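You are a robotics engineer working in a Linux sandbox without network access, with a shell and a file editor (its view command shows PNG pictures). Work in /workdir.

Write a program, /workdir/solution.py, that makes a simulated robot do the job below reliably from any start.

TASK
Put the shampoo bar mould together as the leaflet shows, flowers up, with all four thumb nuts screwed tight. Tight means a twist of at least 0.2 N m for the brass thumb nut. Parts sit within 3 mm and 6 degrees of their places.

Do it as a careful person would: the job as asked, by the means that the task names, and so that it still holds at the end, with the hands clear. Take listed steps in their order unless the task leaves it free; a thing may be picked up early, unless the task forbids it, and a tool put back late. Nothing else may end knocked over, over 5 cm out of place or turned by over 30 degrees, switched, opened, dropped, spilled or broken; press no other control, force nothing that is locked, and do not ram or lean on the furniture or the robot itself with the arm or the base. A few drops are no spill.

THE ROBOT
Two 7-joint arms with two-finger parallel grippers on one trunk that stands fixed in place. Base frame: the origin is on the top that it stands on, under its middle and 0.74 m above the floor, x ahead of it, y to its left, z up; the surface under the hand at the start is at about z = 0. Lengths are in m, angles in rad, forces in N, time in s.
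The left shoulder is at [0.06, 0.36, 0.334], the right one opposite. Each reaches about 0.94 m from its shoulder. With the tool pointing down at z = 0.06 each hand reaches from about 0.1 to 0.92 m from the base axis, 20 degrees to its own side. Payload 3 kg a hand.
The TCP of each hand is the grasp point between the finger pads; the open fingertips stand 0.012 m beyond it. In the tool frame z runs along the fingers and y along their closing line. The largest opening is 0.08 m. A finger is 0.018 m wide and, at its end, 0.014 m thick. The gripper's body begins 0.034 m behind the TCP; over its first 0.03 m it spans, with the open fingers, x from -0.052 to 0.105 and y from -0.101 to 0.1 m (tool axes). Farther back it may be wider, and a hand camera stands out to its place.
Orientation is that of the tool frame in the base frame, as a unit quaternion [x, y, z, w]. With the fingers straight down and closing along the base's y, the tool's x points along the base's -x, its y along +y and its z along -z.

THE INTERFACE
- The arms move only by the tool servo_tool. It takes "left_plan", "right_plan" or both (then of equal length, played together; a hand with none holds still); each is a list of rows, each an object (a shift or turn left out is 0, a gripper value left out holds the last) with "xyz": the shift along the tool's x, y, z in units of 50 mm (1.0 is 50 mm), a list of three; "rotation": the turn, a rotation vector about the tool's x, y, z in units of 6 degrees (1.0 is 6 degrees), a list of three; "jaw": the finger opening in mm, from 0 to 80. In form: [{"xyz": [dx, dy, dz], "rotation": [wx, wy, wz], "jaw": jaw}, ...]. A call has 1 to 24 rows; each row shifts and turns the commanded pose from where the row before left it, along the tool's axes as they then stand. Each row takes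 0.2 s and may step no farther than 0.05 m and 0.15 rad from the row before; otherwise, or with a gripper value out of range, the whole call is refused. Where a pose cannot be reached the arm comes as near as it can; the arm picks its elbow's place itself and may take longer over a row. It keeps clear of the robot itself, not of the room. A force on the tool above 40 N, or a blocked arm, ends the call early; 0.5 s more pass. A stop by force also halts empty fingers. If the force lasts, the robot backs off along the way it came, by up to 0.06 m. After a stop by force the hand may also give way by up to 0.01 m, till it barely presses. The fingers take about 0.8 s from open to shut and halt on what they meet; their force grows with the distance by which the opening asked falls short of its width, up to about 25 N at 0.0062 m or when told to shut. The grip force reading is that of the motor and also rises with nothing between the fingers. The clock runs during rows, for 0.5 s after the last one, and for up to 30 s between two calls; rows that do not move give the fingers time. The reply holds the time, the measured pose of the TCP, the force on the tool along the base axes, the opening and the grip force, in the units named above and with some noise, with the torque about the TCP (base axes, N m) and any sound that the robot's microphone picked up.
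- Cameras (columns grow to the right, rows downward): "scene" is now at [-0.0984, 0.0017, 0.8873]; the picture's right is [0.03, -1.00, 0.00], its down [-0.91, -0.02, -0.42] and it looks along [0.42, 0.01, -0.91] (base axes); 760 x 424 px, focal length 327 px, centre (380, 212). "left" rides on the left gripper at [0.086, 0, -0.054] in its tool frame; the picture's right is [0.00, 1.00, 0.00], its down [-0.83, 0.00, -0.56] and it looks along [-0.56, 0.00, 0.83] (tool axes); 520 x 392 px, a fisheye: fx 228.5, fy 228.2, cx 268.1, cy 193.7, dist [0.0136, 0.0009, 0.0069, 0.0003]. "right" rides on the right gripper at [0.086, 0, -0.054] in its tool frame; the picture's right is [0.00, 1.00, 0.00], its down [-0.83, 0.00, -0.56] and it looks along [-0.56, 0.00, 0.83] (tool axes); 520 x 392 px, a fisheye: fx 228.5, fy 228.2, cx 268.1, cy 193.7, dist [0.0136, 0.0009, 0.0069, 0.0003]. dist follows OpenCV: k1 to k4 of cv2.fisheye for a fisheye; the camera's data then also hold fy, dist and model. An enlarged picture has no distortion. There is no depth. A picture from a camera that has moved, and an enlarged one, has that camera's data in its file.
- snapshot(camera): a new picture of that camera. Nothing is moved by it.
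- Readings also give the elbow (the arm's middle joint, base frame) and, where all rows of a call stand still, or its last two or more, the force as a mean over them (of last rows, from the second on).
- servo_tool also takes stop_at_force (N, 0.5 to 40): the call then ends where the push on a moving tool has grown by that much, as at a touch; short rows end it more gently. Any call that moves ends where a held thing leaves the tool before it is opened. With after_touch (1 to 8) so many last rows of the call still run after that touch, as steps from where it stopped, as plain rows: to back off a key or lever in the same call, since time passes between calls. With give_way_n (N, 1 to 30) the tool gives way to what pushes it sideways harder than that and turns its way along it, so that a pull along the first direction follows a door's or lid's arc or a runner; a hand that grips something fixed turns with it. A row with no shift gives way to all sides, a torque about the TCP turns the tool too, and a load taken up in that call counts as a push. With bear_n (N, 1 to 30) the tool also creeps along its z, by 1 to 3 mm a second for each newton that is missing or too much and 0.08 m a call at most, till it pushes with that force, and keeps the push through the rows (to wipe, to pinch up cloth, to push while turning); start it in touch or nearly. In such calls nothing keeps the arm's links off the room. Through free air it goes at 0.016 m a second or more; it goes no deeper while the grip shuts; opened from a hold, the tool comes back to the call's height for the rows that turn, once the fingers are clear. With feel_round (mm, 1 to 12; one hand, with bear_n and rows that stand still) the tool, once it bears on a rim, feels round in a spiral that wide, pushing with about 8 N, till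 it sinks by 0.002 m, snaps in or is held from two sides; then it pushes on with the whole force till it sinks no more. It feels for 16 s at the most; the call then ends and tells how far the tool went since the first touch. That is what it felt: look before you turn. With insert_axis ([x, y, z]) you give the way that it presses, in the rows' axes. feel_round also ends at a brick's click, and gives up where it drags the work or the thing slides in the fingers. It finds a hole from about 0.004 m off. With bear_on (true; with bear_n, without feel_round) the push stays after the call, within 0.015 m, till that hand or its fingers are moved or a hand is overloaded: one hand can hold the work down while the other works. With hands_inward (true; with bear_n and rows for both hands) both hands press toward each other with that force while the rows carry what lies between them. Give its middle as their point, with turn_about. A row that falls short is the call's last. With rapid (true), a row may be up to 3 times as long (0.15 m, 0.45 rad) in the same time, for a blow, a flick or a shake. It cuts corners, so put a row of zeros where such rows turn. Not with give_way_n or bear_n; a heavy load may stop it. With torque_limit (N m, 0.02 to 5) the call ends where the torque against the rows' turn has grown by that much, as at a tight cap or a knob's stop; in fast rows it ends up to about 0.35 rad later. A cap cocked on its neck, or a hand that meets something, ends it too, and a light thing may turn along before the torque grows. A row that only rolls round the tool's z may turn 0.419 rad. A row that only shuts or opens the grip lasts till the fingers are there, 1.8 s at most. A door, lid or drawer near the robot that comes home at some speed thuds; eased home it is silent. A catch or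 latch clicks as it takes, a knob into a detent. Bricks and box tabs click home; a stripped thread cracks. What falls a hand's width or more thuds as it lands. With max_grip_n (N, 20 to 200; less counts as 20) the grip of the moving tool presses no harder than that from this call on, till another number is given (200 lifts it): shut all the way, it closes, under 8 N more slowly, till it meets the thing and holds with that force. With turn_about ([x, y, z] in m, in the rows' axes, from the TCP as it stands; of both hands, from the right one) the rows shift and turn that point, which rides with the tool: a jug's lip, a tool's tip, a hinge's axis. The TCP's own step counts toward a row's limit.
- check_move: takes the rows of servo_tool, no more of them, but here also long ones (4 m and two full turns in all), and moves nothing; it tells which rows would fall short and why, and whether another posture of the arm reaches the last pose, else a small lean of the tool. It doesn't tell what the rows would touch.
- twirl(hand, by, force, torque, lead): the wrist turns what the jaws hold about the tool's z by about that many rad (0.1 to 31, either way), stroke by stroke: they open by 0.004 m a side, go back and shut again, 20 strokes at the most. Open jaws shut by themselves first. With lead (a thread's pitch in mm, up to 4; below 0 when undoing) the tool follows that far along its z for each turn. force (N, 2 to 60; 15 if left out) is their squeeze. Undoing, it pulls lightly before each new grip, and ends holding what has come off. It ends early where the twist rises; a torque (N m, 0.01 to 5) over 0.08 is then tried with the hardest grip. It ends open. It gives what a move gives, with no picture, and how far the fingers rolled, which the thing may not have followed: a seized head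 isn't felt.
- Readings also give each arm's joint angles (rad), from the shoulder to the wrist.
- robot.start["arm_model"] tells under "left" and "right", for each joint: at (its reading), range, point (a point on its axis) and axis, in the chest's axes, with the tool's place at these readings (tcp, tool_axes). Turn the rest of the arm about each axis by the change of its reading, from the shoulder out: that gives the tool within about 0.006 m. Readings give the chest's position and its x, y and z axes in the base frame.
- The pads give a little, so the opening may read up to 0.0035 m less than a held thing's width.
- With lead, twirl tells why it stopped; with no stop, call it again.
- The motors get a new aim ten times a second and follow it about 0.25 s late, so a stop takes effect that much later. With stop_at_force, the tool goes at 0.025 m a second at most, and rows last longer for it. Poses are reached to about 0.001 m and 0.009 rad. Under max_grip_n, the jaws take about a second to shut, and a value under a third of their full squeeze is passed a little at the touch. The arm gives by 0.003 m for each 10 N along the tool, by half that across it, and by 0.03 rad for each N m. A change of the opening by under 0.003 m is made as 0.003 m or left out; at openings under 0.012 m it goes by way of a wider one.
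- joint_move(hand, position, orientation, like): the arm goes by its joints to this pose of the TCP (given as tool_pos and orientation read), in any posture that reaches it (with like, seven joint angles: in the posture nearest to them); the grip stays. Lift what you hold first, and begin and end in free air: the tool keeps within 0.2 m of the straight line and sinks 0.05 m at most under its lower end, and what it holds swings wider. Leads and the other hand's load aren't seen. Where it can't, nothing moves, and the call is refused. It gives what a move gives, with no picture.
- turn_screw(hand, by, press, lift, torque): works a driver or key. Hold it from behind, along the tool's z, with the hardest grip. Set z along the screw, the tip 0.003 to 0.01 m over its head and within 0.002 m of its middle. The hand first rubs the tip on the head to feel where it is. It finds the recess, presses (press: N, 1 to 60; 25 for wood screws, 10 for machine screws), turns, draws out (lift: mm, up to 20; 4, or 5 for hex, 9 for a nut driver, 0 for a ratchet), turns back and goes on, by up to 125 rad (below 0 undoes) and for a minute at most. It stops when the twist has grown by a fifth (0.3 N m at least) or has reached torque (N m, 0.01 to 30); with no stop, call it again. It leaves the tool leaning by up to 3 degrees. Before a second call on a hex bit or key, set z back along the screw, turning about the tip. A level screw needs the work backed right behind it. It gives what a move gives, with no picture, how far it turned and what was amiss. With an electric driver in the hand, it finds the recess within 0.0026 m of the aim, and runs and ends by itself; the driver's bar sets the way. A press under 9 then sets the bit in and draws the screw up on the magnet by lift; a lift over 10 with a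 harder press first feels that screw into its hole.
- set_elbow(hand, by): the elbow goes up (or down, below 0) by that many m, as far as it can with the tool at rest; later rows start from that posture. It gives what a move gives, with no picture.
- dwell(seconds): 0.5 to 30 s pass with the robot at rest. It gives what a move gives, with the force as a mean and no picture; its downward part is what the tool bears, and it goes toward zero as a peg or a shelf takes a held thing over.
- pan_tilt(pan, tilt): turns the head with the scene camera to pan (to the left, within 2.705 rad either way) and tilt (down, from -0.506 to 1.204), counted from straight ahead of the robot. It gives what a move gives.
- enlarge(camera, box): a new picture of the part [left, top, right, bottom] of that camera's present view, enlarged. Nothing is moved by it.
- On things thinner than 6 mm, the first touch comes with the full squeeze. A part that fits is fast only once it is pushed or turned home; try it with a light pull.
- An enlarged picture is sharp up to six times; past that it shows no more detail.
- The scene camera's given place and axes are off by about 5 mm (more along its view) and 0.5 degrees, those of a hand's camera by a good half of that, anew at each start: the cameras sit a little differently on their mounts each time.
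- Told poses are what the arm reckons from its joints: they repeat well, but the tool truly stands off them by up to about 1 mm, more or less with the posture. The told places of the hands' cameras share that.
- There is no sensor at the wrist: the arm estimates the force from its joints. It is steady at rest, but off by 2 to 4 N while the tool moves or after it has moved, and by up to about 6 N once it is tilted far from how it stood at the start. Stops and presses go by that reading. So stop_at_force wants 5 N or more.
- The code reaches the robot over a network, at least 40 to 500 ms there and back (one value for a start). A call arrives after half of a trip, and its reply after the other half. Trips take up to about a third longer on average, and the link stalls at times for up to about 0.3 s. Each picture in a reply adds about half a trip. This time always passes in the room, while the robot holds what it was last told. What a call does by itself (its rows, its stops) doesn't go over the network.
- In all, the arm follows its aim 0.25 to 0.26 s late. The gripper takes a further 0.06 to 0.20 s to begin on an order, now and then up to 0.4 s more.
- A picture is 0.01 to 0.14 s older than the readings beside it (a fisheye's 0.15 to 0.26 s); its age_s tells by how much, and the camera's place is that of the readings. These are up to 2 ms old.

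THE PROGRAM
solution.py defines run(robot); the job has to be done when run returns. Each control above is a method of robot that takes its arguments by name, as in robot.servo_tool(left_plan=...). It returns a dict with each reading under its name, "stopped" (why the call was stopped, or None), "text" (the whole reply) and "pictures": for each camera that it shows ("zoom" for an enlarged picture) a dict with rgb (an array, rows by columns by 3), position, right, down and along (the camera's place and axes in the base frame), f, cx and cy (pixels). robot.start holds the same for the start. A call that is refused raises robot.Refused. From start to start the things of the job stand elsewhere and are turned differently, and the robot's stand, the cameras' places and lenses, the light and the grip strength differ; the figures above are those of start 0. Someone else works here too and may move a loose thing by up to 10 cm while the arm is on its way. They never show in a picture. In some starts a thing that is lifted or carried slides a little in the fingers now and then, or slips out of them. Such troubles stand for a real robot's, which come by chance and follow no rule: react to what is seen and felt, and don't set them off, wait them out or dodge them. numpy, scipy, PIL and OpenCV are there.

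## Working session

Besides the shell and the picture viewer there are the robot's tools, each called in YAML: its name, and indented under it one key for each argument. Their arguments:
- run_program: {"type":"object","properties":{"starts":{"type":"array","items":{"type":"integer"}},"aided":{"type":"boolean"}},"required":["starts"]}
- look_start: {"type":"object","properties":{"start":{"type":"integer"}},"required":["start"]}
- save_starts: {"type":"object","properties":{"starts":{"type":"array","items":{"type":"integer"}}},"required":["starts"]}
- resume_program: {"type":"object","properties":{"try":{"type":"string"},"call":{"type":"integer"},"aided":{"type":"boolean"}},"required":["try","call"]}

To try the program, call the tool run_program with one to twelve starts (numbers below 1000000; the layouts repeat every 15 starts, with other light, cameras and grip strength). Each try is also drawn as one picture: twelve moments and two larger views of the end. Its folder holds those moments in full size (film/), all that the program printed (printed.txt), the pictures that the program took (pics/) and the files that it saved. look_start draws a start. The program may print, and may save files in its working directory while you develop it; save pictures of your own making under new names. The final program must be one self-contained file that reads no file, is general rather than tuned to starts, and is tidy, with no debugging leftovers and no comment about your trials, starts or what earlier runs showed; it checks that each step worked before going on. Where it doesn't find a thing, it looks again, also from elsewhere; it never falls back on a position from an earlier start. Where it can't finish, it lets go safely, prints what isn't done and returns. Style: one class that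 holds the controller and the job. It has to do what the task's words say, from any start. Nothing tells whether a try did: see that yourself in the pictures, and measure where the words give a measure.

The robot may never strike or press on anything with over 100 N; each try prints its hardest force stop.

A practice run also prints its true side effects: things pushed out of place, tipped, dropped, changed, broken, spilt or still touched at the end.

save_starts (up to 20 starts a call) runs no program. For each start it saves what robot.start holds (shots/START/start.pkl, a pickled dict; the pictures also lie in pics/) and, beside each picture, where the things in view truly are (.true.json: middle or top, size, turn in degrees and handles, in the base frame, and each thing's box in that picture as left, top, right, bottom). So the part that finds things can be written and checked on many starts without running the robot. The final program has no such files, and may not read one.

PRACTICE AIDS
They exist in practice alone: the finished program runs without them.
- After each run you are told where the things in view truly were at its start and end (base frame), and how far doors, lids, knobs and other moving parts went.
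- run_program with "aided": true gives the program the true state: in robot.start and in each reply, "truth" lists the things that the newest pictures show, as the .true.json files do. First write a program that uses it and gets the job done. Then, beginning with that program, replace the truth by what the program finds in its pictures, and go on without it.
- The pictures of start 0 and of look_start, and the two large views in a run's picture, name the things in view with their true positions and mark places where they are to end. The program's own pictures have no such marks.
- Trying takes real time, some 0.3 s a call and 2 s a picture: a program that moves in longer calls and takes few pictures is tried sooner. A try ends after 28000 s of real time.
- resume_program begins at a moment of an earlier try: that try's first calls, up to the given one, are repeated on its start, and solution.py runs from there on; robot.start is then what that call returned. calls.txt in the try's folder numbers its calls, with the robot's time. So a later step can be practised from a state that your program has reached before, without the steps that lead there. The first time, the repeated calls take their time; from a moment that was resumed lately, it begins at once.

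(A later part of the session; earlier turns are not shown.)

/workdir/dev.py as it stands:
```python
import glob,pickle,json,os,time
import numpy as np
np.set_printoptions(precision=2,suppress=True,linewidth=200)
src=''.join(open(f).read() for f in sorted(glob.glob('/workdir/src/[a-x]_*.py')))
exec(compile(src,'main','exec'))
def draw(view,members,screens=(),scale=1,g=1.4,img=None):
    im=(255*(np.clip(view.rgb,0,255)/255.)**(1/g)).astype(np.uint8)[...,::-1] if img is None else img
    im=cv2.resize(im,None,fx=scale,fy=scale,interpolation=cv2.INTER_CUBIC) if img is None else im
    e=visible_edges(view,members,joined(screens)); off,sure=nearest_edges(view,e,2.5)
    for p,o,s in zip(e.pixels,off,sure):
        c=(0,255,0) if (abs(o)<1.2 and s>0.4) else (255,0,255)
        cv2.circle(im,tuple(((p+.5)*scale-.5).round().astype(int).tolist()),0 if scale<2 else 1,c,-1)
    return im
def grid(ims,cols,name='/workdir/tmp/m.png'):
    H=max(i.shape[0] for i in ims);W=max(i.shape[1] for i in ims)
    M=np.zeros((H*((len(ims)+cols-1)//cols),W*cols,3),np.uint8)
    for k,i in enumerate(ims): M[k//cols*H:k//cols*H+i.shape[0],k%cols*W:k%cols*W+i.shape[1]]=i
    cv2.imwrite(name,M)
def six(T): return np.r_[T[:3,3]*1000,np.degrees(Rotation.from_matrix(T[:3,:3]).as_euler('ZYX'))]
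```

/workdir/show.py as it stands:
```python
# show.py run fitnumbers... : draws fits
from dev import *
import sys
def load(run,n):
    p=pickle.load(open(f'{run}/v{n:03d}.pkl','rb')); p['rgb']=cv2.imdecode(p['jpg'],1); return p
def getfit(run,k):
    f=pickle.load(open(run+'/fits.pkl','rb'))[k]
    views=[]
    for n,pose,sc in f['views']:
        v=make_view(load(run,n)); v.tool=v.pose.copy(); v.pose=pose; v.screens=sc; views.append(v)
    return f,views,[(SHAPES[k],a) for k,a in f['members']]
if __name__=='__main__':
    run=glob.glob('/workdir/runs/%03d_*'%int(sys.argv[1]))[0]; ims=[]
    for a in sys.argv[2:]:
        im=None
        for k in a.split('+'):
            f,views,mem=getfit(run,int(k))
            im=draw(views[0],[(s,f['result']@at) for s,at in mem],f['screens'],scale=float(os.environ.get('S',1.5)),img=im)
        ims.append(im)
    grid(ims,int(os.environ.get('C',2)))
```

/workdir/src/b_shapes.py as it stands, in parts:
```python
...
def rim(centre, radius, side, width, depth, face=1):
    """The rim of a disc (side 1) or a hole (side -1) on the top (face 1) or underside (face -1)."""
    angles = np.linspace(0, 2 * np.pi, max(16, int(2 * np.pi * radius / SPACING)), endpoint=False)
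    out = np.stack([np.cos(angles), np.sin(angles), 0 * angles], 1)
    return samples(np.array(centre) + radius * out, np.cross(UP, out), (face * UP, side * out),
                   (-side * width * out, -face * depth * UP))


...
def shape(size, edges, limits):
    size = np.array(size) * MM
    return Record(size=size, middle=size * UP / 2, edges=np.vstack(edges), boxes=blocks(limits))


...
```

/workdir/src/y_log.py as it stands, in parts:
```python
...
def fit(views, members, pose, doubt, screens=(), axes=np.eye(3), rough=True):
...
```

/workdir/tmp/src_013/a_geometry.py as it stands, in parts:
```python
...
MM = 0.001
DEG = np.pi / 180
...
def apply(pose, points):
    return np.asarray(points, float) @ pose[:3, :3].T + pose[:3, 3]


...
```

```bash
cd /workdir && grep -v "measure_base\|measure_held" runs/016_start0/log.txt | cut -c1-215 | sed 's/measure_seated thumb nut//' | head -150
```

```text
  2 460.1s joint l [567.  410.8 642.7   5.8  -0.2  -0. ] w 33.7 F [-1.   1.2  0.7] T [-0.04, -0.17, 0.05] {'unlike': [-0.18, 0.0, 0.18, 0.0, 0.0, -0.0, 0.0]} 
  3 461.2s servo r [420.7 153.9 209.3  66.4  -0.3   0.1] w 24.9 F [ 1.3 -0.1 -0.2] T [0.1, 0.14, -0.02]  
  4 462.3s joint r [420.7 154.1 209.3  66.4  -0.3   0.1] w 24.9 F [ 1.1 -0.2 -0.2] T [0.12, 0.11, -0.02]  
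  6 464.6s servo r [420.9 154.8 119.5  66.4  -0.3   0.1] w 24.9 F [-0.5 -1.6  1.1] T [0.21, -0.04, -0.02]  
  8 466.3s servo r [420.7 155.2 115.9  66.3  -0.8   0.3] w 24.9 F [-1.4 -1.6  1.1] T [0.18, -0.1, 0.03]  
  9 467.8s servo r [421.7 155.2 110.5  66.3  -0.8   0.3] w 24.6 F [-0.5 -1.7  2. ] T [0.2, 0.01, 0.04] {'stop_at_force': 9} STOP stopped in row 4 (right hand): the force on the tool changed by as much as was asked; 
  11 474.4s servo r [421.6 153.7 110.4  66.   -1.3  -0.1] w 24.2 F [-1.5 -1.   1.2] T [0.02, -0.08, -0.06] {'bear_n': 8, 'feel_round': 2} STOP stopped in row 2 (right hand): it sank and bears again, or is held from 
      | the right tool went since the first touch: [-0.0001, -0.0015, 0.0]
  13 476.0s servo r [420.9 154.1 119.4  66.   -1.4   0. ] w 24.2 F [-0.9 -2.1 -0.8] T [0.34, -0.14, -0.2]  
  14 477.2s servo r [421.5 153.5 120.1  66.5  -0.7   0.2] w 24.2 F [-1.  -1.9 -1.3] T [0.28, -0.12, -0.16]  
  16 478.8s servo r [422.6 153.4 117.2  66.5  -0.7   0.2] w 24.2 F [ 0.  -1.6  0.3] T [0.2, -0.02, 0.03]  
  17 480.3s servo r [421.8 153.8 110.7  66.5  -0.7   0.2] w 24.2 F [-0.6 -1.8  1.4] T [0.21, 0.09, 0.12] {'stop_at_force': 9} STOP stopped in row 4 (right hand): the force on the tool changed by as much as was asked
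  19 485.5s servo r [421.1 152.6 110.7  66.4  -1.4  -0.1] w 24.2 F [ 0.2 -0.1  1.5] T [0.1, 0.06, 0.03] {'bear_n': 8, 'feel_round': 2} STOP stopped in row 2 (right hand): it sank and bears again, or is held from two
      | the right tool went since the first touch: [-0.0009, -0.0013, -0.0002]
  21 487.0s servo r [420.8 152.3 119.6  66.4  -1.4  -0.1] w 24.2 F [-0.8 -0.9 -0.4] T [0.18, -0.1, -0.09]  
  22 488.2s servo r [420.7 152.3 119.6  66.4  -1.    0. ] w 24.2 F [-1.3 -0.8  0.2] T [0.24, -0.04, -0.09]  
  24 489.8s servo r [420.2 153.1 117.1  66.4  -1.    0. ] w 24.2 F [-1.9 -1.9 -0.1] T [0.31, -0.12, 0.03]  
  25 491.4s servo r [421.1 153.4 110.4  66.4  -1.    0. ] w 24.2 F [ 0.  -1.6  0.5] T [0.21, 0.03, 0.11] {'stop_at_force': 9} STOP stopped in row 4 (right hand): the force on the tool changed by as much as was asked
  27 497.5s servo r [422.2 153.6 110.   66.6  -0.9   0.4] w 24.2 F [ 0.9 -2.1  0.3] T [0.17, 0.11, -0.02] {'bear_n': 8, 'feel_round': 2} STOP stopped in row 2 (right hand): it sank and bears again, or is held from t
      | the right tool went since the first touch: [0.0013, 0.0001, -0.0002]
  29 499.1s servo r [421.4 154.2 120.1  66.7  -0.9   0.4] w 24.2 F [-1.3 -0.8 -0.7] T [0.21, -0.11, -0.23]  
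  30 500.2s servo r [421.4 153.9 119.8  66.7  -1.1  -0.2] w 24.2 F [-1.5 -0.4  0. ] T [0.19, -0.08, -0.13]  
  32 501.8s servo r [422.4 152.3 117.2  66.2  -1.   -0.1] w 24.2 F [-0.7  0.4 -0.6] T [0.12, -0.03, 0.03]  
  33 503.6s servo r [422.6 152.9 107.1  66.2  -1.1  -0. ] w 24.2 F [-1.   0.6  1.4] T [-0.08, -0.08, 0.11] {'stop_at_force': 9} STOP stopped in row 4 (right hand): the force on the tool changed by as much as was ask
  35 505.9s servo r [421.5 153.  106.7  66.2  -1.1  -0. ] w 40.3 F [-0.8  0.3  1. ] T [0.05, -0.11, 0.07]  
  36 507.4s servo r [421.8 152.3 166.6  66.2  -1.1  -0. ] w 40.3 F [-1.7 -0.4  0.4] T [0.21, -0.13, -0.04]  
    fit#40 v14  [423.8 154.3  91.  166.3  -0.6   0.1] d [ 0.7 -0.1  2.3  0.1  0.5 -0. ] sup 0.66 sure 0.60 n 61 truth-est [-0.9 -0.3  1. ] yaw 6.7 tilt 0
    proud 5.2
## on t 507 nut [0.423, 0.154, 0.099] -7.0 [0.092, 0.106] bar 0.081 0 [0.075, 0.087] base 166.0
  38 509.1s servo r [421.9 152.4 210.   66.2  -1.2   0. ] w 40.3 F [-0.8 -0.2 -0.9] T [0.14, 0.04, -0.01]  
  39 513.7s joint r [ 423.5  154.6  210.3 -141.5    0.    -0.1] w 40.3 F [-1.3 -0.7  0. ] T [0.13, -0.07, -0.01]  
  40 515.1s servo r [ 423.2  154.5  136.  -141.5    0.    -0.1] w 34.3 F [-0.2  0.7  0.5] T [0.0, 0.02, -0.06]  
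    fit#42 v15  [422.5 154.6  92.1 166.1   0.1  -0.1] d [-0.1  0.   3.2  0.1 -0.1  0. ] sup 0.46 sure 0.43 n 65 truth-est [ 0.5 -0.6 -0.1] yaw 6.9 tilt 0
    proud 6.0
  42 518.1s servo r [ 422.7  154.7  100.5 -141.5    0.    -0.1] w 34.3 F [ 0.8 -1.2  1.1] T [0.22, 0.18, 0.06] {'stop_at_force': 10} 
  43 524.2s servo r [ 422.9  155.   101.1 -141.2    0.1   -0.1] w 33.7 F [-0.5  0.2  0.4] T [0.09, -0.03, 0.04]  
    fit#44 v16  [422.3 154.8  91.4 166.   -0.   -0.4] d [-0.  -0.1  2.2  0.5 -0.1  0. ] sup 0.73 sure 0.70 n 65 truth-est [ 0.7 -0.8  0.6] yaw -44.0 tilt 0
    proud 5.0
  45 525.8s servo r [ 422.6  155.1  101.  -141.5    0.2   -0.2] w 33.7 F [-0.6  0.4  0.3] T [0.06, -0.01, 0.0] {'stop_at_force': 10} 
## rolled 4.1 t 526 nut [0.423, 0.154, 0.099] 122.0 [0.092, 0.106] bar 0.081 0 [0.075, 0.087] base 166.0
  46 531.8s servo r [ 422.   155.5  101.2 -140.8    0.1    0.1] w 34.1 F [0.  0.5 1.2] T [0.0, 0.13, -0.05]  
    fit#46 v17  [422.6 155.3  90.7 165.9   0.2  -0.5] d [ 0.  -0.1  1.4  0.5 -0.3  0. ] sup 0.76 sure 0.73 n 63 truth-est [ 0.5 -0.3  0.3] yaw 79.1 tilt 0
    proud 4.3
  48 533.5s servo r [ 422.1  155.4  101.5 -141.5    0.     0.3] w 34.1 F [0.6 1.2 1.1] T [-0.03, 0.15, -0.02] {'stop_at_force': 10} 
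## rolled 8.3 t 534 nut [0.423, 0.155, 0.098] -115.0 [0.091, 0.105] bar 0.081 0 [0.075, 0.087] base 166.0
  49 539.7s servo r [ 422.2  155.7  102.  -141.1    0.1    0.3] w 33.9 F [-0.1  0.   0.4] T [0.09, -0.01, -0.15]  
    fit#48 v18  [422.3 155.7  90.1 165.9   0.1  -0.5] d [-0.  -0.1  0.8  0.5 -0.2 -0. ] sup 0.74 sure 0.73 n 64 truth-est [ 0.7 -0.7  0.9] yaw 27.1 tilt 0
    proud 3.6
  51 541.5s servo r [ 422.3  155.9  101.8 -141.6   -0.     0.4] w 33.9 F [0.  0.  0.5] T [0.07, 0.05, -0.11] {'stop_at_force': 10} 
## rolled 12.4 t 542 nut [0.423, 0.155, 0.098] 13.0 [0.091, 0.105] bar 0.081 0 [0.075, 0.087] base 166.0
  52 547.8s servo r [ 422.2  156.   101.7 -140.8    0.1    0. ] w 34.1 F [ 0.  -1.  -0.7] T [0.11, 0.06, -0.07]  
    fit#50 v19  [422.3 156.6  89.5 166.2  -0.1  -0.6] d [ 0.1 -0.1  0.3  0.7 -0.1 -0. ] sup 0.73 sure 0.71 n 64 truth-est [ 0.8 -0.5  0.5] yaw -30.2 tilt 0
    proud 3.1
  54 549.5s servo r [ 422.2  157.3  101.3 -141.4    0.1    0. ] w 34.1 F [-0.4  0.2 -1. ] T [0.0, 0.01, -0.18] {'stop_at_force': 10} 
## rolled 16.6 t 550 nut [0.423, 0.156, 0.097] 136.0 [0.09, 0.104] bar 0.081 0 [0.075, 0.087] base 167.0
  55 555.5s servo r [ 422.3  156.9  101.  -140.8   -0.1   -0. ] w 34.1 F [-1.1  0.   0.8] T [0.07, -0.11, 0.02]  
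    fit#52 v20  [422.1 157.2  88.7 166.3  -0.1  -0.4] d [ 0.   0.  -0.6  0.5  0.  -0. ] sup 0.76 sure 0.74 n 65 truth-est [ 0.9 -1.1  0.3] yaw -82.3 tilt 0
    proud 2.2
  57 557.1s servo r [ 422.1  157.7  100.8 -141.5   -0.1   -0. ] w 34.1 F [-0.9 -0.5  1.1] T [0.12, -0.04, 0.03] {'stop_at_force': 10} 
## rolled 20.7 t 557 nut [0.423, 0.156, 0.096] -96.0 [0.089, 0.103] bar 0.081 0 [0.075, 0.087] base 167.0
  58 563.1s servo r [ 421.9  157.6  101.2 -141.    -0.3    0. ] w 34.1 F [-0.1 -0.7 -0.4] T [0.18, 0.08, 0.0]  
    fit#54 v21  [422.1 157.5  88.1 166.5   0.4  -0.5] d [-0.1 -0.  -1.   0.5 -0.4 -0. ] sup 0.76 sure 0.73 n 65 truth-est [ 1.  -0.5  0.9] yaw 39.5 tilt 0
    proud 1.9
  60 564.8s servo r [ 422.5  157.5  101.  -141.5   -0.1    0.1] w 34.1 F [-0.1 -0.8 -0.1] T [0.2, 0.12, -0.01] {'stop_at_force': 10} 
## rolled 24.9 t 565 nut [0.423, 0.157, 0.096] 26.0 [0.089, 0.103] bar 0.081 0 [0.075, 0.087] base 167.0
  61 570.8s servo r [ 422.5  158.2  101.1 -140.6    0.1    0.3] w 34.1 F [-0.6 -0.8  0.8] T [0.17, -0.03, 0.02]  
    fit#56 v22  [421.9 157.9  87.3 166.5  -0.1  -0.5] d [-0.  -0.  -2.5  0.5  0.2  0. ] sup 0.81 sure 0.78 n 65 truth-est [ 0.1 -0.9  0.7] yaw -11.5 tilt 0
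    proud 0.3
  63 572.6s servo r [ 422.5  158.1  102.3 -141.2    0.     0.3] w 34.1 F [-1.   0.1  1.1] T [0.07, 0.02, -0.03] {'stop_at_force': 10} 
## rolled 29.0 t 573 nut [0.422, 0.157, 0.095] 155.0 [0.088, 0.102] bar 0.081 0 [0.075, 0.087] base 167.0
  64 573.9s servo r [ 421.7  158.4  162.2 -141.2    0.     0.3] w 34.1 F [-1.3  1.2 -0.2] T [0.03, -0.01, -0.07]  
TAKE thumb nut [ 121. -136.    0.    0.    0.    0.] left grip [ 0.   0.  14.5  0.   0.   0. ] roll 0 cost 3.5 open 40/40 drop 0.0 goal [ 386.3    9.8   86.9 -103.5    0.     0.2]
  65 576.8s servo r [ 421.7  157.6  209.8 -141.2    0.     0.3] w 34.1 F [-0.6 -0.1  0. ] T [0.13, 0.04, -0.05]  
  66 581.6s joint r [ 566.8 -410.6  642.5   -5.6   -0.3    0.2] w 34.1 F [ 0.4 -0.7 -0.3] T [0.26, 0.12, -0.08] {'unlike': [-0.24, -0.0, 0.24, 0.0, 0.0, -0.0, 0.0]} 
  67 584.6s joint l [ 120.7 -136.1  209.8   -0.    -0.2    0.1] w 33.7 F [ 1.2  0.2 -0.3] T [-0.03, 0.16, -0.05] {'unlike': [-0.1, 0.0, 0.11, 0.0, -0.01, 0.0, 0.01]} 
  68 586.4s servo l [ 120.7 -135.8   74.6    0.    -0.1    0. ] w 47.5 F [-0.3  1.  -0.4] T [-0.12, -0.11, 0.23]  
    fit#57 v23 measure_loose thumb nut [ 121.5 -136.7   -0.1   -0.     0.     0. ] d [ 0.5 -0.7 -0.1  0.   0.  -0. ] sup 0.60 sure 0.58 n 62 truth-est [-0.5  0.7  0.1] yaw 20.0 tilt 0
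  70 588.5s servo l [ 121.8 -136.7   39.5   -0.    -0.1    0.1] w 39.6 F [ 1.4 -0.1 -1.2] T [0.07, 0.17, 0.2]  
    fit#58 v24 measure_loose thumb nut [ 121.6 -136.2   -0.1   -0.     0.1   -0. ] d [ 0.   0.5 -0.1 -0.   0.1  0. ] sup 0.61 sure 0.57 n 66 truth-est [-0.6  0.2  0.1] yaw 20.0 tilt 0
  72 590.9s servo l [ 122.  -136.3   14.4    0.    -0.1    0. ] w 39.6 F [ 0.6 -0.3 -0.3] T [0.11, -0.06, 0.21] {'stop_at_force': 8} 
  73 592.1s servo l [ 122.  -136.3   14.5    0.    -0.1    0. ] w 25.3 F [ 0.6 -0.5 -0.2] T [0.08, -0.08, 0.2]  
  74 593.7s servo l [ 121.5 -136.1   29.4    0.    -0.1    0. ] w 25.3 F [ 0.7  0.5 -3.2] T [0.1, -0.03, 0.01] {'stop_at_force': 15} 
  75 594.9s servo l [ 121.6 -135.6   74.9    0.    -0.1    0. ] w 25.3 F [ 1.3 -0.3 -2.4] T [0.0, -0.02, 0.01]  
  76 596.5s servo l [ 121.3 -135.1  209.9   -0.    -0.1    0.1] w 25.3 F [ 0.3 -0.2 -1.9] T [0.07, -0.05, -0.11]  
  77 600.7s joint l [ 386.1    9.6  209.5 -103.4    0.1    0.2] w 25.3 F [-0.2 -0.4  0. ] T [0.02, -0.18, 0.04] {'unlike': [0.19, 0.0, -0.19, -0.0, -0.01, 0.0, 0.01]} 
  79 603.2s servo l [ 387.9    9.3  118.9 -102.9   -0.5    0.2] w 25.3 F [-0.3  0.7 -0.9] T [-0.01, 0.0, 0.13]  
  81 604.9s servo l [ 388.1    9.4  117.3 -102.9   -0.5    0.1] w 25.3 F [-0.3  0.3 -0.3] T [0.01, -0.08, 0.05]  
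  82 606.5s servo l [ 388.5    9.1  106.6 -102.9   -0.5    0.1] w 25.3 F [0.9 0.  0.9] T [0.01, 0.05, 0.02] {'stop_at_force': 9} STOP stopped in row 4 (left hand): the force on the tool changed by as much as was ask
  84 608.5s servo l [ 388.5    9.1  106.6 -102.9   -0.5    0.1] w 40.3 F [1.4 0.3 0.8] T [0.01, 0.06, 0.03]  
  85 610.1s servo l [ 388.7    9.4  166.9 -102.9   -0.5    0.2] w 40.3 F [ 0.6 -0.1 -2.1] T [0.01, -0.04, 0.0]  
    fit#69 v28  [388.1   8.8  92.3 167.    0.    0.1] d [-0.1 -0.1  3.  -0.1  0.1 -0. ] sup 0.59 sure 0.47 n 61 truth-est [ 0.9  0.2 -0.3] yaw -70.0 tilt 0
    proud 5.8
## on t 610 nut [0.389, 0.009, 0.099] -83.0 [0.092, 0.106] bar 0.081 0 [0.075, 0.087] base 167.0
  87 612.1s servo l [ 388.     9.7  210.4 -102.9   -0.5    0.2] w 40.3 F [ 1.3 -0.3 -0.5] T [0.1, 0.18, -0.02]  
  88 616.1s joint l [388.3   8.8 210.2  27.1  -0.1  -0. ] w 40.3 F [-0.3  0.8 -2.8] T [-0.06, -0.08, 0.04]  
  89 617.5s servo l [388.5   8.9 136.8  27.1  -0.1  -0. ] w 34.1 F [ 1.5  0.5 -0.3] T [-0.03, 0.16, -0.03]  
    fit#71 v29  [388.9   9.   92.7 166.9  -0.4   0.2] d [ 0.  -0.1  3.1 -0.1  0.4 -0. ] sup 0.74 sure 0.73 n 64 truth-est [ 0.   0.  -0.7] yaw -69.9 tilt 0
    proud 6.0
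  91 620.6s servo l [388.5   8.5 101.3  27.1  -0.1  -0. ] w 34.1 F [ 0.9  0.4 -1.5] T [-0.06, 0.1, 0.14] {'stop_at_force': 10} 
  92 626.5s servo l [388.6   8.3 101.7  27.3  -0.2  -0.2] w 34.3 F [-0.7  0.3 -0.2] T [0.0, -0.14, 0.19]  
    fit#73 v30  [388.4   8.3  91.7 166.7  -0.4   0.3] d [ 0.   0.   2.  -0.3  0.5 -0. ] sup 0.67 sure 0.61 n 63 truth-est [-0.5  0.7  0.3] yaw 55.3 tilt 0
    proud 4.9
  94 628.2s servo l [387.8   8.6 101.8  26.8  -0.2  -0.2] w 34.3 F [-1.   0.5 -0.7] T [-0.06, -0.16, 0.0] {'stop_at_force': 10} 
## rolled 4.1 t 628 nut [0.388, 0.009, 0.099] 42.0 [0.092, 0.106] bar 0.081 0 [0.075, 0.087] base 167.0
  95 634.6s servo l [388.2   8.3 102.2  27.2   0.1  -0.2] w 34.1 F [ 0.1  0.2 -0.5] T [0.06, 0.02, 0.13]  
    fit#75 v31  [388.5   8.6  91.1 166.7  -0.4   0.2] d [ 0.   0.   1.4 -0.2  0.5 -0. ] sup 0.71 sure 0.64 n 64 truth-est [-0.5  0.4 -0.1] yaw 3.3 tilt 0
    proud 4.3
  97 636.4s servo l [388.3   8.5 102.1  26.8   0.1  -0.2] w 34.1 F [-0.5  0.  -0.6] T [0.0, -0.03, 0.13] {'stop_at_force': 10} 
## rolled 8.3 t 636 nut [0.388, 0.009, 0.098] 170.0 [0.091, 0.105] bar 0.081 0 [0.075, 0.087] base 167.0
  98 642.5s servo l [388.4   8.6 101.7  27.4   0.1   0. ] w 34.3 F [ 0.5  0.1 -1.6] T [0.03, -0.1, 0.09]  
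    fit#77 v32  [388.6   8.6  90.4 166.6  -0.3   0.4] d [ 0.1 -0.1  0.8 -0.3  0.4 -0. ] sup 0.67 sure 0.62 n 63 truth-est [-0.7  0.4 -0.4] yaw -53.6 tilt 0
    proud 3.6
  100 644.2s servo l [388.5   8.7 101.7  27.    0.1   0. ] w 34.3 F [ 0.9 -0.6 -1.9] T [0.07, -0.02, 0.1] {'stop_at_force': 10} 
## rolled 12.4 t 644 nut [0.388, 0.009, 0.097] -67.0 [0.09, 0.104] bar 0.081 0 [0.075, 0.087] base 167.0
  101 650.5s servo l [388.8   8.6 102.2  27.5  -0.    0.1] w 34.3 F [-0.6  0.  -0.3] T [0.03, -0.12, -0.04]  
    fit#79 v33  [388.7   8.6  90.1 166.6  -0.4   0.2] d [-0.  -0.1  0.1 -0.2  0.5  0. ] sup 0.75 sure 0.72 n 63 truth-est [-0.7  0.4 -0.1] yaw 72.4 tilt 0
    proud 3.0
  103 652.2s servo l [388.6   8.7 101.9  27.1  -0.    0.1] w 34.3 F [-1.   0.3 -0.1] T [-0.03, -0.23, 0.12] {'stop_at_force': 10} 
## rolled 16.6 t 652 nut [0.388, 0.009, 0.097] 59.0 [0.09, 0.104] bar 0.081 0 [0.075, 0.087] base 167.0
  104 658.5s servo l [388.5   8.8 102.3  27.1   0.1  -0.1] w 34.3 F [-0.1  0.2 -1.7] T [0.05, -0.08, 0.13]  
    fit#81 v34  [388.4   8.4  89.4 166.9  -0.5   0.3] d [ 0.  -0.  -0.6 -0.2  0.6 -0. ] sup 0.76 sure 0.73 n 64 truth-est [-0.4  0.6 -0.4] yaw 19.1 tilt 0
    proud 2.3
  106 660.1s servo l [388.6   8.8 102.2  27.    0.1  -0.1] w 34.3 F [-0.6 -0.2 -1.9] T [0.07, -0.05, 0.13] {'stop_at_force': 10} 
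## rolled 20.7 t 660 nut [0.388, 0.009, 0.096] -174.0 [0.089, 0.103] bar 0.081 0 [0.075, 0.087] base 167.0
  107 666.4s servo l [388.    8.8 102.2  27.3   0.1  -0.2] w 34.3 F [ 1.1  1.  -0.1] T [-0.09, 0.16, 0.02]  
    fit#83 v35  [388.4   8.4  88.4 166.5  -0.3   0.4] d [ 0.1 -0.  -1.3 -0.4  0.4 -0. ] sup 0.79 sure 0.76 n 64 truth-est [-0.5  0.6 -0.4] yaw -32.5 tilt 0
    proud 1.6
  109 668.0s servo l [388.    8.9 102.2  26.8   0.   -0.1] w 34.3 F [ 1.1  0.9 -0.7] T [-0.1, 0.1, 0.04] {'stop_at_force': 10} 
## rolled 24.9 t 668 nut [0.388, 0.009, 0.095] -46.0 [0.088, 0.102] bar 0.081 0 [0.075, 0.087] base 167.0
  110 674.2s servo l [388.3   9.3 101.7  27.7   0.1  -0.1] w 34.3 F [ 1.   0.3 -1.3] T [0.16, 0.07, -0.02]  
    fit#85 v36  [388.    8.7  87.4 166.5  -0.4   0.3] d [ 0.1 -0.  -2.1 -0.2  0.5  0. ] sup 0.77 sure 0.74 n 63 truth-est [-0.1 -0.7  0.6] yaw -82.5 tilt 0
    proud 0.8
  112 675.9s servo l [387.5   8.8 101.7  27.1  -0.    0.1] w 34.3 F [ 1.3 -0.3 -0.6] T [0.13, 0.14, -0.11] {'stop_at_force': 10} 
## rolled 29.0 t 676 nut [0.388, 0.008, 0.095] 84.0 [0.088, 0.102] bar 0.081 0 [0.075, 0.087] base 167.0
  113 679.3s servo l [388.    9.  101.8  27.2   0.2  -0.2] w 34.1 F [ 0.9  0.2 -1. ] T [-0.01, -0.02, -0.14]  
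    fit#87 v37  [388.4   8.4  87.5 166.6  -0.3   0.4] d [ 0.  -0.1 -2.4 -0.4  0.4 -0. ] sup 0.78 sure 0.75 n 65 truth-est [-0.5  0.5  0.5] yaw 27.4 tilt 0
    proud 0.5
  115 680.9s servo l [388.    8.9 101.7  26.7   0.2  -0.2] w 34.1 F [ 0.6  0.1 -0.9] T [-0.01, -0.01, -0.14] {'stop_at_force': 10} 
## rolled 30.3 t 681 nut [0.388, 0.009, 0.095] 14.0 [0.088, 0.102] bar 0.081 0 [0.075, 0.087] base 167.0
  116 684.1s servo l [388.    8.9 101.7  27.1  -0.1  -0.1] w 34.1 F [-0.3  0.1 -1.3] T [-0.01, -0.15, 0.05]  
    fit#89 v38  [388.3   8.6  87.3 166.7  -0.4   0.3] d [-0.1  0.  -2.5 -0.2  0.6  0. ] sup 0.76 sure 0.72 n 64 truth-est [-0.4  0.3 -0.3] yaw -41.7 tilt 0
    proud 0.4
  118 685.8s servo l [388.    8.9 101.7  26.8  -0.1  -0.1] w 34.1 F [-0.3 -0.2 -1.2] T [0.03, -0.17, 0.02] {'stop_at_force': 10} 
## rolled 31.5 t 686 nut [0.388, 0.009, 0.094] -55.0 [0.087, 0.101] bar 0.081 0 [0.075, 0.087] base 167.0
  119 689.3s servo l [388.    7.9 101.8  27.4   0.1   0.1] w 34.1 F [ 0.   0.6 -1.4] T [0.0, -0.01, 0.13]  
    fit#91 v39  [387.9   8.1  87.1 166.5  -0.3   0.5] d [ 0.1 -0.1 -2.7 -0.4  0.4 -0. ] sup 0.82 sure 0.80 n 65 truth-est [ 0.   0.9 -0.1] yaw 67.5 tilt 0
    proud 0.2
  121 691.0s servo l [387.2   8.4 101.9  26.9   0.1   0.1] w 34.1 F [ 0.3 -0.2 -1.5] T [0.04, 0.01, 0.11] {'stop_at_force': 10} 
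## rolled 32.8 t 691 nut [0.388, 0.009, 0.094] -126.0 [0.087, 0.101] bar 0.081 0 [0.075, 0.087] base 167.0
  122 694.2s servo l [387.8   8.2 102.6  27.2  -0.1   0.1] w 33.9 F [-0.9  0.  -0.9] T [-0.05, -0.22, 0.07]  
```

```bash
cd /workdir && grep -v "measure_base\|measure_held\|measure_seated" runs/016_start0/log.txt | cut -c1-175 | sed -n '/^  122 /,$p'; grep "measure_base\|measure_held\|^  [0-9]* " runs/016_start0/log.txt | cut -c1-200 | sed -n '3,42p' | grep fit | awk 'NR%3!=0' | head -24
```

```text
  122 694.2s servo l [387.8   8.2 102.6  27.2  -0.1   0.1] w 33.9 F [-0.9  0.  -0.9] T [-0.05, -0.22, 0.07]  
    proud 0.1
  124 695.8s servo l [388.    8.4 102.3  26.8  -0.    0.1] w 33.9 F [-0.4 -0.2 -0.8] T [0.01, -0.2, 0.07] {'stop_at_force': 10} 
## rolled 34.0 t 696 nut [0.388, 0.009, 0.094] 167.0 [0.087, 0.101] bar 0.081 0 [0.075, 0.087] base 167.0
  125 699.4s servo l [387.    8.7 102.1  27.4   0.1  -0.1] w 34.3 F [ 0.7  0.6 -2.8] T [-0.15, -0.05, 0.01]  
    proud 0.0
  127 701.0s servo l [387.9   8.4 102.2  26.9   0.2   0.1] w 34.3 F [ 1.   0.4 -2.5] T [-0.14, 0.02, -0.02] {'stop_at_force': 10} 
## rolled 35.3 t 701 nut [0.388, 0.009, 0.094] 97.0 [0.087, 0.101] bar 0.081 0 [0.075, 0.087] base 167.0
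  128 704.4s servo l [388.    8.9 101.7  27.2  -0.1   0.1] w 34.3 F [-0.1 -1.1 -2. ] T [0.08, 0.0, 0.06]  
    proud -0.1
  130 706.1s servo l [388.    8.8 101.7  26.9  -0.1   0.1] w 34.3 F [-0.5  0.4 -1.3] T [-0.1, -0.09, 0.06] {'stop_at_force': 10} 
## rolled 36.5 t 706 nut [0.388, 0.009, 0.094] 27.0 [0.087, 0.101] bar 0.081 0 [0.075, 0.087] base 167.0
  131 707.5s servo l [388.    8.8 101.7  26.9  -0.1  -0. ] w 24.2 F [-0.1  0.1 -1.6] T [-0.08, -0.05, 0.02]  
  132 710.7s servo l [387.8   9.  101.7 -30.3  -0.1   0.1] w 24.2 F [ 1.   0.  -0.1] T [-0.06, 0.1, 0.02]  
## held t 711 nut [0.388, 0.009, 0.093] -30.0 [0.086, 0.1] bar 0.081 0 [0.074, 0.087] base 167.0
  134 714.3s servo l [387.8   9.1 101.6 -87.6  -0.    0.2] w 24.2 F [ 0.  -0.5 -0.8] T [0.27, 0.07, 0.26]  
## held t 714 nut [0.388, 0.009, 0.093] -85.0 [0.086, 0.1] bar 0.081 1 [0.074, 0.088] base 167.0
  136 716.2s servo l [387.8   9.1 101.6 -87.6  -0.    0.2] w 34.3 F [ 0.1 -0.7 -0.7] T [0.29, 0.05, 0.15]  
  137 718.0s servo l [387.9   8.5 102.2  27.2  -0.1  -0.2] w 34.3 F [ 1.1  0.3 -1.7] T [0.09, 0.03, 0.01]  
    proud -0.2
  139 719.7s servo l [387.1   8.7 102.1  26.9  -0.1  -0.1] w 34.3 F [ 1.5  0.  -1.2] T [0.08, 0.06, 0.11] {'stop_at_force': 10} 
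## open t 720 nut [0.388, 0.009, 0.093] -85.0 [0.086, 0.1] bar 0.081 1 [0.074, 0.088] base 167.0
  140 721.1s servo l [387.2   8.7 102.1  26.9  -0.1  -0.1] w 24.4 F [ 1.6 -0.5 -1.4] T [0.04, -0.02, 0.07]  
  141 724.3s servo l [387.5   8.7 101.9 -30.1   0.1   0.1] w 25.3 F [ 1.1  3.8 -0.4] T [-0.1, -0.03, 0.2]  
## held t 724 nut [0.387, 0.009, 0.093] -89.0 [0.086, 0.1] bar 0.081 1 [0.074, 0.088] base 167.0
  143 728.0s servo l [387.6   8.6 101.9 -87.7   0.1   0.1] w 24.2 F [ 2.5  0.4 -0.9] T [0.0, -0.12, 0.16]  
## held t 728 nut [0.387, 0.008, 0.093] -90.0 [0.086, 0.1] bar 0.081 1 [0.074, 0.088] base 167.0
  145 730.0s servo l [387.4   8.5 101.8 -87.7   0.1   0.2] w 34.3 F [-0.2  0.7 -1. ] T [-0.03, -0.07, 0.16]  
  146 731.8s servo l [387.4   8.5 101.7  27.7   0.1  -0.1] w 34.3 F [ 0.7  0.7 -0.8] T [0.01, 0.1, 0.13]  
    proud -0.2
  148 733.4s servo l [387.3   8.4 101.7  27.1   0.    0. ] w 34.3 F [ 0.6  0.5 -0.8] T [0.05, 0.1, 0.12] {'stop_at_force': 10} 
## open t 733 nut [0.388, 0.009, 0.093] -90.0 [0.086, 0.1] bar 0.081 1 [0.074, 0.088] base 167.0
  149 734.6s servo l [387.2   8.5 101.7  27.    0.    0. ] w 25.1 F [ 0.1  1.  -0.3] T [0.13, 0.09, 0.09]  
  150 737.8s servo l [387.8   8.5 101.8 -30.    0.1   0.1] w 25.1 F [-0.2  0.9 -2.1] T [-0.06, -0.08, 0.18]  
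## held t 738 nut [0.387, 0.009, 0.093] -93.0 [0.086, 0.1] bar 0.081 1 [0.074, 0.088] base 167.0
  152 741.4s servo l [387.6   8.4 101.8 -87.7   0.1   0.1] w 24.6 F [ 1.4 -0.4 -0.8] T [0.05, 0.05, 0.08]  
## held t 741 nut [0.387, 0.009, 0.093] -94.0 [0.086, 0.1] bar 0.081 1 [0.074, 0.088] base 167.0
  154 743.4s servo l [387.6   8.4 101.8 -87.7   0.1   0.1] w 34.5 F [ 0.8 -0.1 -0.9] T [0.06, -0.03, 0.11]  
  155 745.3s servo l [387.4   9.  101.5  27.3   0.1  -0.1] w 34.5 F [ 1.3  0.2 -1. ] T [0.07, 0.21, 0.05]  
    proud -0.2
  157 747.1s servo l [387.4   8.3 102.1  26.7   0.1  -0.1] w 34.5 F [ 0.1 -0.1 -0.8] T [0.14, -0.02, 0.08] {'stop_at_force': 10} 
## open t 747 nut [0.387, 0.009, 0.093] -94.0 [0.086, 0.1] bar 0.081 1 [0.074, 0.088] base 167.0
  158 748.5s servo l [387.1   9.1 161.6  26.8   0.1  -0.1] w 34.5 F [-0.4  0.4 -1.9] T [-0.06, -0.06, 0.22]  
  159 749.8s servo l [387.4   8.8 210.2  26.7   0.   -0.1] w 34.5 F [ 1.1  0.  -2.1] T [0.08, 0.07, -0.13]  
  160 752.0s joint l [423.6 155.6 210.4  44.7   0.   -0.1] w 34.5 F [-0.5 -0.6 -0.9] T [0.12, -0.04, -0.07]  
  161 754.1s servo l [423.7 156.5 137.   44.7   0.   -0.1] w 34.5 F [-0.6 -0.7  0.3] T [0.21, -0.05, 0.05]  
    proud 1.3
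  163 757.4s servo l [422.7 156.1 102.1  44.7   0.   -0.1] w 34.5 F [-0.6  0.4 -0.7] T [-0.02, 0.01, 0.08] {'stop_at_force': 10} 
  164 758.7s servo l [422.4 156.5 102.1  44.7   0.   -0.1] w 24.4 F [-1.9  2.2 -1.1] T [-0.07, -0.01, 0.14]  
  165 761.9s servo l [422.4 156.6 101.9 -12.6  -0.   -0.2] w 24.4 F [1.7 0.9 0.4] T [0.05, -0.02, 0.16]  
## held t 762 nut [0.422, 0.156, 0.095] 97.0 [0.088, 0.102] bar 0.081 1 [0.074, 0.088] base 167.0
  167 765.5s servo l [422.6 156.8 101.9 -70.   -0.1  -0.2] w 24.4 F [0.4 0.9 1.6] T [-0.04, 0.05, 0.02]  
## held t 766 nut [0.422, 0.156, 0.095] 39.0 [0.088, 0.102] bar 0.081 0 [0.074, 0.088] base 167.0
  169 767.5s servo l [423.  156.8 102.2 -70.   -0.1  -0.2] w 34.3 F [0.8 0.6 0.5] T [-0.01, 0.01, -0.03]  
  170 769.3s servo l [422.7 156.6 102.   44.9   0.    0. ] w 34.3 F [ 1.1 -0.2 -0.9] T [0.05, 0.13, 0.1]  
    proud 0.9
  172 770.9s servo l [423.2 156.6 101.8  44.5   0.    0. ] w 34.3 F [-0.3  0.  -0.5] T [0.07, -0.03, 0.15] {'stop_at_force': 10} 
## open t 771 nut [0.422, 0.156, 0.095] 39.0 [0.088, 0.102] bar 0.081 0 [0.074, 0.088] base 167.0
  173 772.1s servo l [422.8 156.9 101.8  44.4  -0.    0.1] w 24.4 F [-2.3  1.5 -0.6] T [0.16, -0.06, 0.14]  
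  174 775.2s servo l [422.8 156.5 101.7 -12.6   0.1  -0. ] w 24.2 F [-0.1  0.1 -1.3] T [0.04, -0.06, 0.12]  
## held t 775 nut [0.422, 0.156, 0.094] -14.0 [0.087, 0.101] bar 0.081 0 [0.074, 0.087] base 167.0
  176 778.9s servo l [422.8 156.  101.6 -70.    0.2  -0.1] w 24.2 F [-3.1 -0.8 -1.6] T [0.08, -0.01, 0.0]  
## held t 779 nut [0.423, 0.156, 0.094] -72.0 [0.087, 0.101] bar 0.081 0 [0.074, 0.087] base 167.0
  178 780.9s servo l [423.9 156.  102.5 -70.2   0.2  -0.1] w 34.3 F [-0.3  0.5 -1.9] T [-0.04, 0.0, 0.05]  
  179 782.6s servo l [423.1 156.  102.4  45.    0.    0. ] w 34.3 F [ 1.  -0.3 -0.8] T [0.12, 0.07, 0.04]  
    proud 0.6
  181 784.3s servo l [423.2 156.2 102.3  44.5   0.1   0. ] w 34.3 F [ 1.1  0.1 -0.6] T [0.09, 0.06, 0.05] {'stop_at_force': 10} 
## open t 784 nut [0.423, 0.156, 0.094] -72.0 [0.087, 0.101] bar 0.081 0 [0.074, 0.087] base 167.0
  182 785.5s servo l [422.9 156.5 102.2  44.5   0.1   0.1] w 24.9 F [-0.3  1.3 -0.1] T [0.08, 0.17, 0.06]  
  183 788.6s servo l [422.9 156.4 102.  -12.7   0.2  -0.1] w 24.9 F [ 0.  -1.1 -0.4] T [0.13, 0.03, -0.1]  
## held t 789 nut [0.423, 0.156, 0.094] -128.0 [0.087, 0.101] bar 0.081 0 [0.074, 0.087] base 167.0
  185 792.3s servo l [422.9 156.4 101.9 -69.9   0.3  -0. ] w 24.9 F [ 0.2 -0.5 -1. ] T [0.09, -0.15, 0.01]  
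## held t 792 nut [0.423, 0.156, 0.094] 174.0 [0.087, 0.101] bar 0.081 0 [0.074, 0.087] base 167.0
  187 794.3s servo l [422.9 156.1 101.8 -70.    0.    0. ] w 33.9 F [-0.2 -0.6 -0.5] T [0.1, -0.13, 0.01]  
  188 796.1s servo l [422.7 155.9 102.1  44.8  -0.3   0.1] w 33.9 F [ 0.9  0.5 -0.6] T [0.03, -0.09, -0.02]  
    proud 0.3
  190 797.7s servo l [423.3 156.  102.   44.4  -0.2   0.2] w 33.9 F [ 0.   0.3 -0.6] T [0.0, -0.09, -0.01] {'stop_at_force': 10} 
## open t 798 nut [0.423, 0.156, 0.094] 174.0 [0.087, 0.101] bar 0.081 0 [0.074, 0.087] base 167.0
    fit#2 v1 measure_held thumb nut [422.3 156.4 104.1 -13.6   0.1   0.4] d [-1.9 -0.4  1.6 -0.1 -0.1  0. ] sup 0.72 sure 0.68 n 62 truth-est [-1.3 -1.3  1.9] yaw 0.6 tilt 0
    fit#3 v2 measure_base base [306.4 104.8   6.8 166.4  -0.   -0. ] d [ 0.3 -0.5 -1.4  0.   0.   0.1] sup 0.76 sure 0.74 n 919 truth-est [ 0.5 -0.7  1.2] yaw 0.6 tilt 0
    fit#5 v2 measure_held thumb nut [421.6 154.9 193.8 -13.6   0.2   0.1] d [-1.  -0.5  1.  -0.1  0.2  0. ] sup 0.68 sure 0.64 n 63 truth-est [-0.6 -0.9  1.2] yaw 0.6 tilt 0
    fit#6 v3 measure_base base [306.  105.2   7.  166.4  -0.1  -0.1] d [-0.4  0.4 -1.2  0.1  0.1 -0. ] sup 0.72 sure 0.65 n 721 truth-est [ 0.9 -1.1  1. ] yaw 0.6 tilt 0
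    fit#8 v3 measure_held thumb nut [421.8 155.8 103.8 -13.6   0.1   0.2] d [-1.2 -0.4  1.2 -0.   0.1 -0. ] sup 0.71 sure 0.68 n 63 truth-est [-0.8 -0.8  1.2] yaw 0.6 tilt 0
    fit#9 v4 measure_base base [306.9 104.6   7.8 166.4  -0.1   0. ] d [ 0.9 -0.6 -0.4  0.   0.1  0. ] sup 0.76 sure 0.69 n 625 truth-est [ 0.  -0.6  0.2] yaw 0.6 tilt 0
    fit#11 v4 measure_held thumb nut [422.9 157.   94.4 -13.6   0.3   0.2] d [-1.9 -0.4  1.7  0.   0.7 -0. ] sup 0.76 sure 0.74 n 62 truth-est [-0.9 -2.   1.6] yaw 0.6 tilt 0
    fit#12 v5 measure_base base [306.8 103.7   7.5 166.4  -0.1  -0. ] d [-0.  -0.9 -0.7  0.   0.   0. ] sup 0.72 sure 0.61 n 562 truth-est [ 0.1 -0.7  0.5] yaw 0.6 tilt 0
    fit#14 v5 measure_held thumb nut [422.9 155.5  94.8 -14.   -0.    0.4] d [-1.8 -0.4  1.1 -0.1  0.9 -0. ] sup 0.78 sure 0.75 n 60 truth-est [-0.9 -0.4  1.2] yaw 6.0 tilt 1
    fit#15 v6 measure_base base [306.9 103.8   7.9 166.6  -0.1   0. ] d [ 0.   0.1 -0.3 -0.   0.1  0.1] sup 0.75 sure 0.67 n 723 truth-est [ 0.  -0.8  0.1] yaw 0.4 tilt 0
    fit#17 v6 measure_held thumb nut [422.6 155.1 104.5 -13.5   0.3  -0.3] d [-1.7 -0.4  1.1 -0.1  1.   0. ] sup 0.74 sure 0.71 n 60 truth-est [-0.6 -1.1  1.5] yaw 6.5 tilt 0
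    fit#18 v7 measure_base base [306.8 103.3   8.  166.5  -0.1   0. ] d [-0.1 -0.5 -0.2 -0.   0.1 -0. ] sup 0.77 sure 0.71 n 648 truth-est [ 0.1 -0.4  0.1] yaw 0.5 tilt 0
    fit#20 v7 measure_held thumb nut [423.1 155.9  94.8 -13.5   0.3   0. ] d [-2.3 -0.4  1.4 -0.   0.7 -0. ] sup 0.74 sure 0.71 n 61 truth-est [-1.1 -0.9  1.2] yaw 6.5 tilt 0
    fit#21 v8 measure_base base [306.7 103.7   7.9 166.4  -0.1  -0. ] d [-0.1  0.4 -0.3  0.1  0.1 -0.1] sup 0.76 sure 0.66 n 577 truth-est [ 0.2 -0.7  0.1] yaw 0.6 tilt 0
    fit#23 v8 measure_held thumb nut [422.2 154.   95.4 -13.6  -0.1   0.2] d [-1.3 -0.4  0.9 -0.1  1.2 -0. ] sup 0.75 sure 0.72 n 59 truth-est [-0.2 -0.9  0.6] yaw 6.6 tilt 1
    fit#24 v9 measure_base base [306.6 103.7   7.6 166.5  -0.1   0. ] d [-0.1  0.  -0.6  0.   0.1  0.1] sup 0.73 sure 0.66 n 666 truth-est [ 0.3 -0.7  0.4] yaw 0.5 tilt 0
```

```bash
cd /workdir && ls -l --time-style=full-iso runs/016_start0/v0{01,10,14,22,28,36,45,55,61}.pkl runs/015_start0/v0{01,23}.pkl | cut -c30-; head -3 runs/016_start0/calls.txt; tail -3 runs/016_start0/calls.txt; ls runs/016_start0 | grep -v "^v0"; grep "DONE\|FILL" runs/013_start0/log.txt
```

```text
40 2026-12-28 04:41:46.608297734 +0000 runs/015_start0/v001.pkl
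11 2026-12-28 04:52:47.414617377 +0000 runs/015_start0/v023.pkl
33 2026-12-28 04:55:55.046254544 +0000 runs/016_start0/v001.pkl
52 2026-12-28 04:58:49.475389817 +0000 runs/016_start0/v010.pkl
88 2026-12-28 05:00:25.613837456 +0000 runs/016_start0/v014.pkl
51 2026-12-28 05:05:09.533446844 +0000 runs/016_start0/v022.pkl
04 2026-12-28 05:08:02.548980831 +0000 runs/016_start0/v028.pkl
49 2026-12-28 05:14:44.321933433 +0000 runs/016_start0/v036.pkl
25 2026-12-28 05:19:42.321661311 +0000 runs/016_start0/v045.pkl
84 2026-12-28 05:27:16.855040069 +0000 runs/016_start0/v055.pkl
44 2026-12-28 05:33:05.000273848 +0000 runs/016_start0/v061.pkl
1 2.1 s joint_move
2 4.2 s joint_move
3 4.5 s snapshot
482 796.1 s servo_tool
483 796.4 s snapshot
484 797.7 s servo_tool
calls.txt
film
film.png
fits.pkl
log.txt
pics
printed.txt
solution.py
FILL flower plate filled 1 real 128 s
FILL flower plate filled 2 real 149 s
FILL short wall filled 3 real 207 s
FILL short wall filled 4 real 142 s
FILL long wall filled 5 real 86 s
FILL long wall filled 6 real 91 s
FILL long divider filled 7 real 116 s
FILL short divider filled 8 real 148 s
FILL short divider filled 9 real 150 s
FILL clamp bar filled 10 real 114 s
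FILL clamp bar filled 10 real 117 s
FILL clamp bar filled 11 real 126 s
FILL thumb nut filled 12 real 1542 s
FILL thumb nut filled 13 real 1026 s
FILL thumb nut filled 13 real 10 s
FILL thumb nut filled 13 real 6 s
FILL thumb nut filled 13 real 7 s
FILL thumb nut filled 13 real 6 s
```

```bash
cd /workdir && cat > t25.py <<'E'
from show import *
import sys
def nut(r,under=True,hole=True):
    rims = [rim((0, 0, z), radius, side, 8, 50, face) for radius, side in ((r, 1), (3.3, -1)) for z, face in ((0, -1), (14, 1)) if (under or z) and (hole or side>0)]
    return shape((26, 26, 14), rims, [(-10.5, 10.5, -4, 4, 0, 14), (-4, 4, -10.5, 10.5, 0, 14), (-8, 8, -8, 8, 0, 14)])
cases=[]
for run in ['runs/013_start0','runs/013_start9','runs/013_start13','runs/016_start0']:
    F=pickle.load(open(run+'/fits.pkl','rb')); seen=set()
    for k,f in enumerate(F):
        if f['members'][0][0]=='thumb nut' and not f['axes'][2,2]>0 and f['views'][0][0] not in seen and f['pose'][2,3]>0.1:
            n=f['views'][0][0]; seen.add(n)
            t=min((t for t in load(run,n)['truth'] if 'nut' in t['name']),key=lambda t:np.linalg.norm(t['centre']-f['pose'][:3,3]))
            cases.append((run,getfit(run,k),np.array(t['centre'])))
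print(len(cases))
for name,form,dz in [('now',nut(11.4),1.5),('z.3',nut(11.4),0.3),('z4',nut(11.4),4),('11.2 z4',nut(11.2),4),('11.0 z4',nut(11.0),4),('11.2 top z4',nut(11.2,False),4),('11.4 top z4',nut(11.4,False),4),('11.2 z.4',nut(11.2),.4),('11.2 top z.4',nut(11.2,False),.4)]:
    E={}
    for run,(f,views,mem),c in cases:
        r=fit(views,[(form,np.eye(4))],f['pose'],np.array([3*MM,.4*MM,dz*MM,.4*DEG,min(dz,1.5)*DEG,.4*DEG]),f['screens'],f['axes'])
        E.setdefault(run,[]).append(np.r_[(apply(r.pose,form.middle)-c)@f['axes']*1000,r.support])
    print(name,' | '.join('%s sd %s'%(np.mean(e,0),np.std(e,0)[0].round(1)) for e in E.values()))
E
python t25.py
```

```text
25
now [-0.46 -0.17  0.8   0.7 ] sd 0.3 | [-0.99  0.02  0.61  0.73] sd 0.9 | [-0.22 -0.15  0.69  0.72] sd 1.0 | [-0.78 -0.31  0.92  0.69] sd 0.4
z.3 [-0.28 -0.17  0.67  0.69] sd 0.6 | [-0.98  0.02  0.59  0.73] sd 0.7 | [ 0.64 -0.18  0.06  0.65] sd 2.0 | [ 0.08 -0.32  0.32  0.68] sd 0.4
z4 [-0.69 -0.16  0.94  0.7 ] sd 0.2 | [-1.05  0.02  0.65  0.73] sd 0.9 | [-0.61 -0.14  0.93  0.72] sd 0.7 | [-1.3  -0.28  1.24  0.7 ] sd 0.3
11.2 z4 [ 0.35 -0.16  0.27  0.69] sd 0.1 | [ 0.03  0.04 -0.04  0.74] sd 0.9 | [ 0.29 -0.14  0.38  0.72] sd 0.8 | [-0.26 -0.29  0.56  0.7 ] sd 0.4
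11.0 z4 [ 1.52 -0.18 -0.47  0.68] sd 0.2 | [ 1.17  0.07 -0.78  0.73] sd 1.0 | [ 1.19 -0.09 -0.18  0.72] sd 1.1 | [ 0.68 -0.29 -0.05  0.69] sd 0.6
11.2 top z4 [ 0.56 -0.16  0.15  0.9 ] sd 0.1 | [-0.08  0.04  0.02  0.94] sd 0.6 | [ 0.53 -0.16  0.24  0.93] sd 0.8 | [-0.06 -0.32  0.44  0.89] sd 0.2
11.4 top z4 [-0.51 -0.16  0.84  0.91] sd 0.0 | [-1.19  0.02  0.73  0.94] sd 0.6 | [-0.5  -0.17  0.86  0.93] sd 0.7 | [-1.16 -0.3   1.16  0.9 ] sd 0.3
11.2 z.4 [-0.03 -0.15  0.52  0.69] sd 0.5 | [-0.68  0.05  0.42  0.74] sd 0.7 | [ 0.83 -0.16  0.02  0.71] sd 1.8 | [ 0.24 -0.33  0.23  0.68] sd 0.4
11.2 top z.4 [ 0.01 -0.15  0.5   0.9 ] sd 0.5 | [-0.7   0.05  0.43  0.94] sd 0.7 | [ 0.86 -0.18  0.01  0.92] sd 1.8 | [ 0.22 -0.34  0.24  0.88] sd 0.4
```

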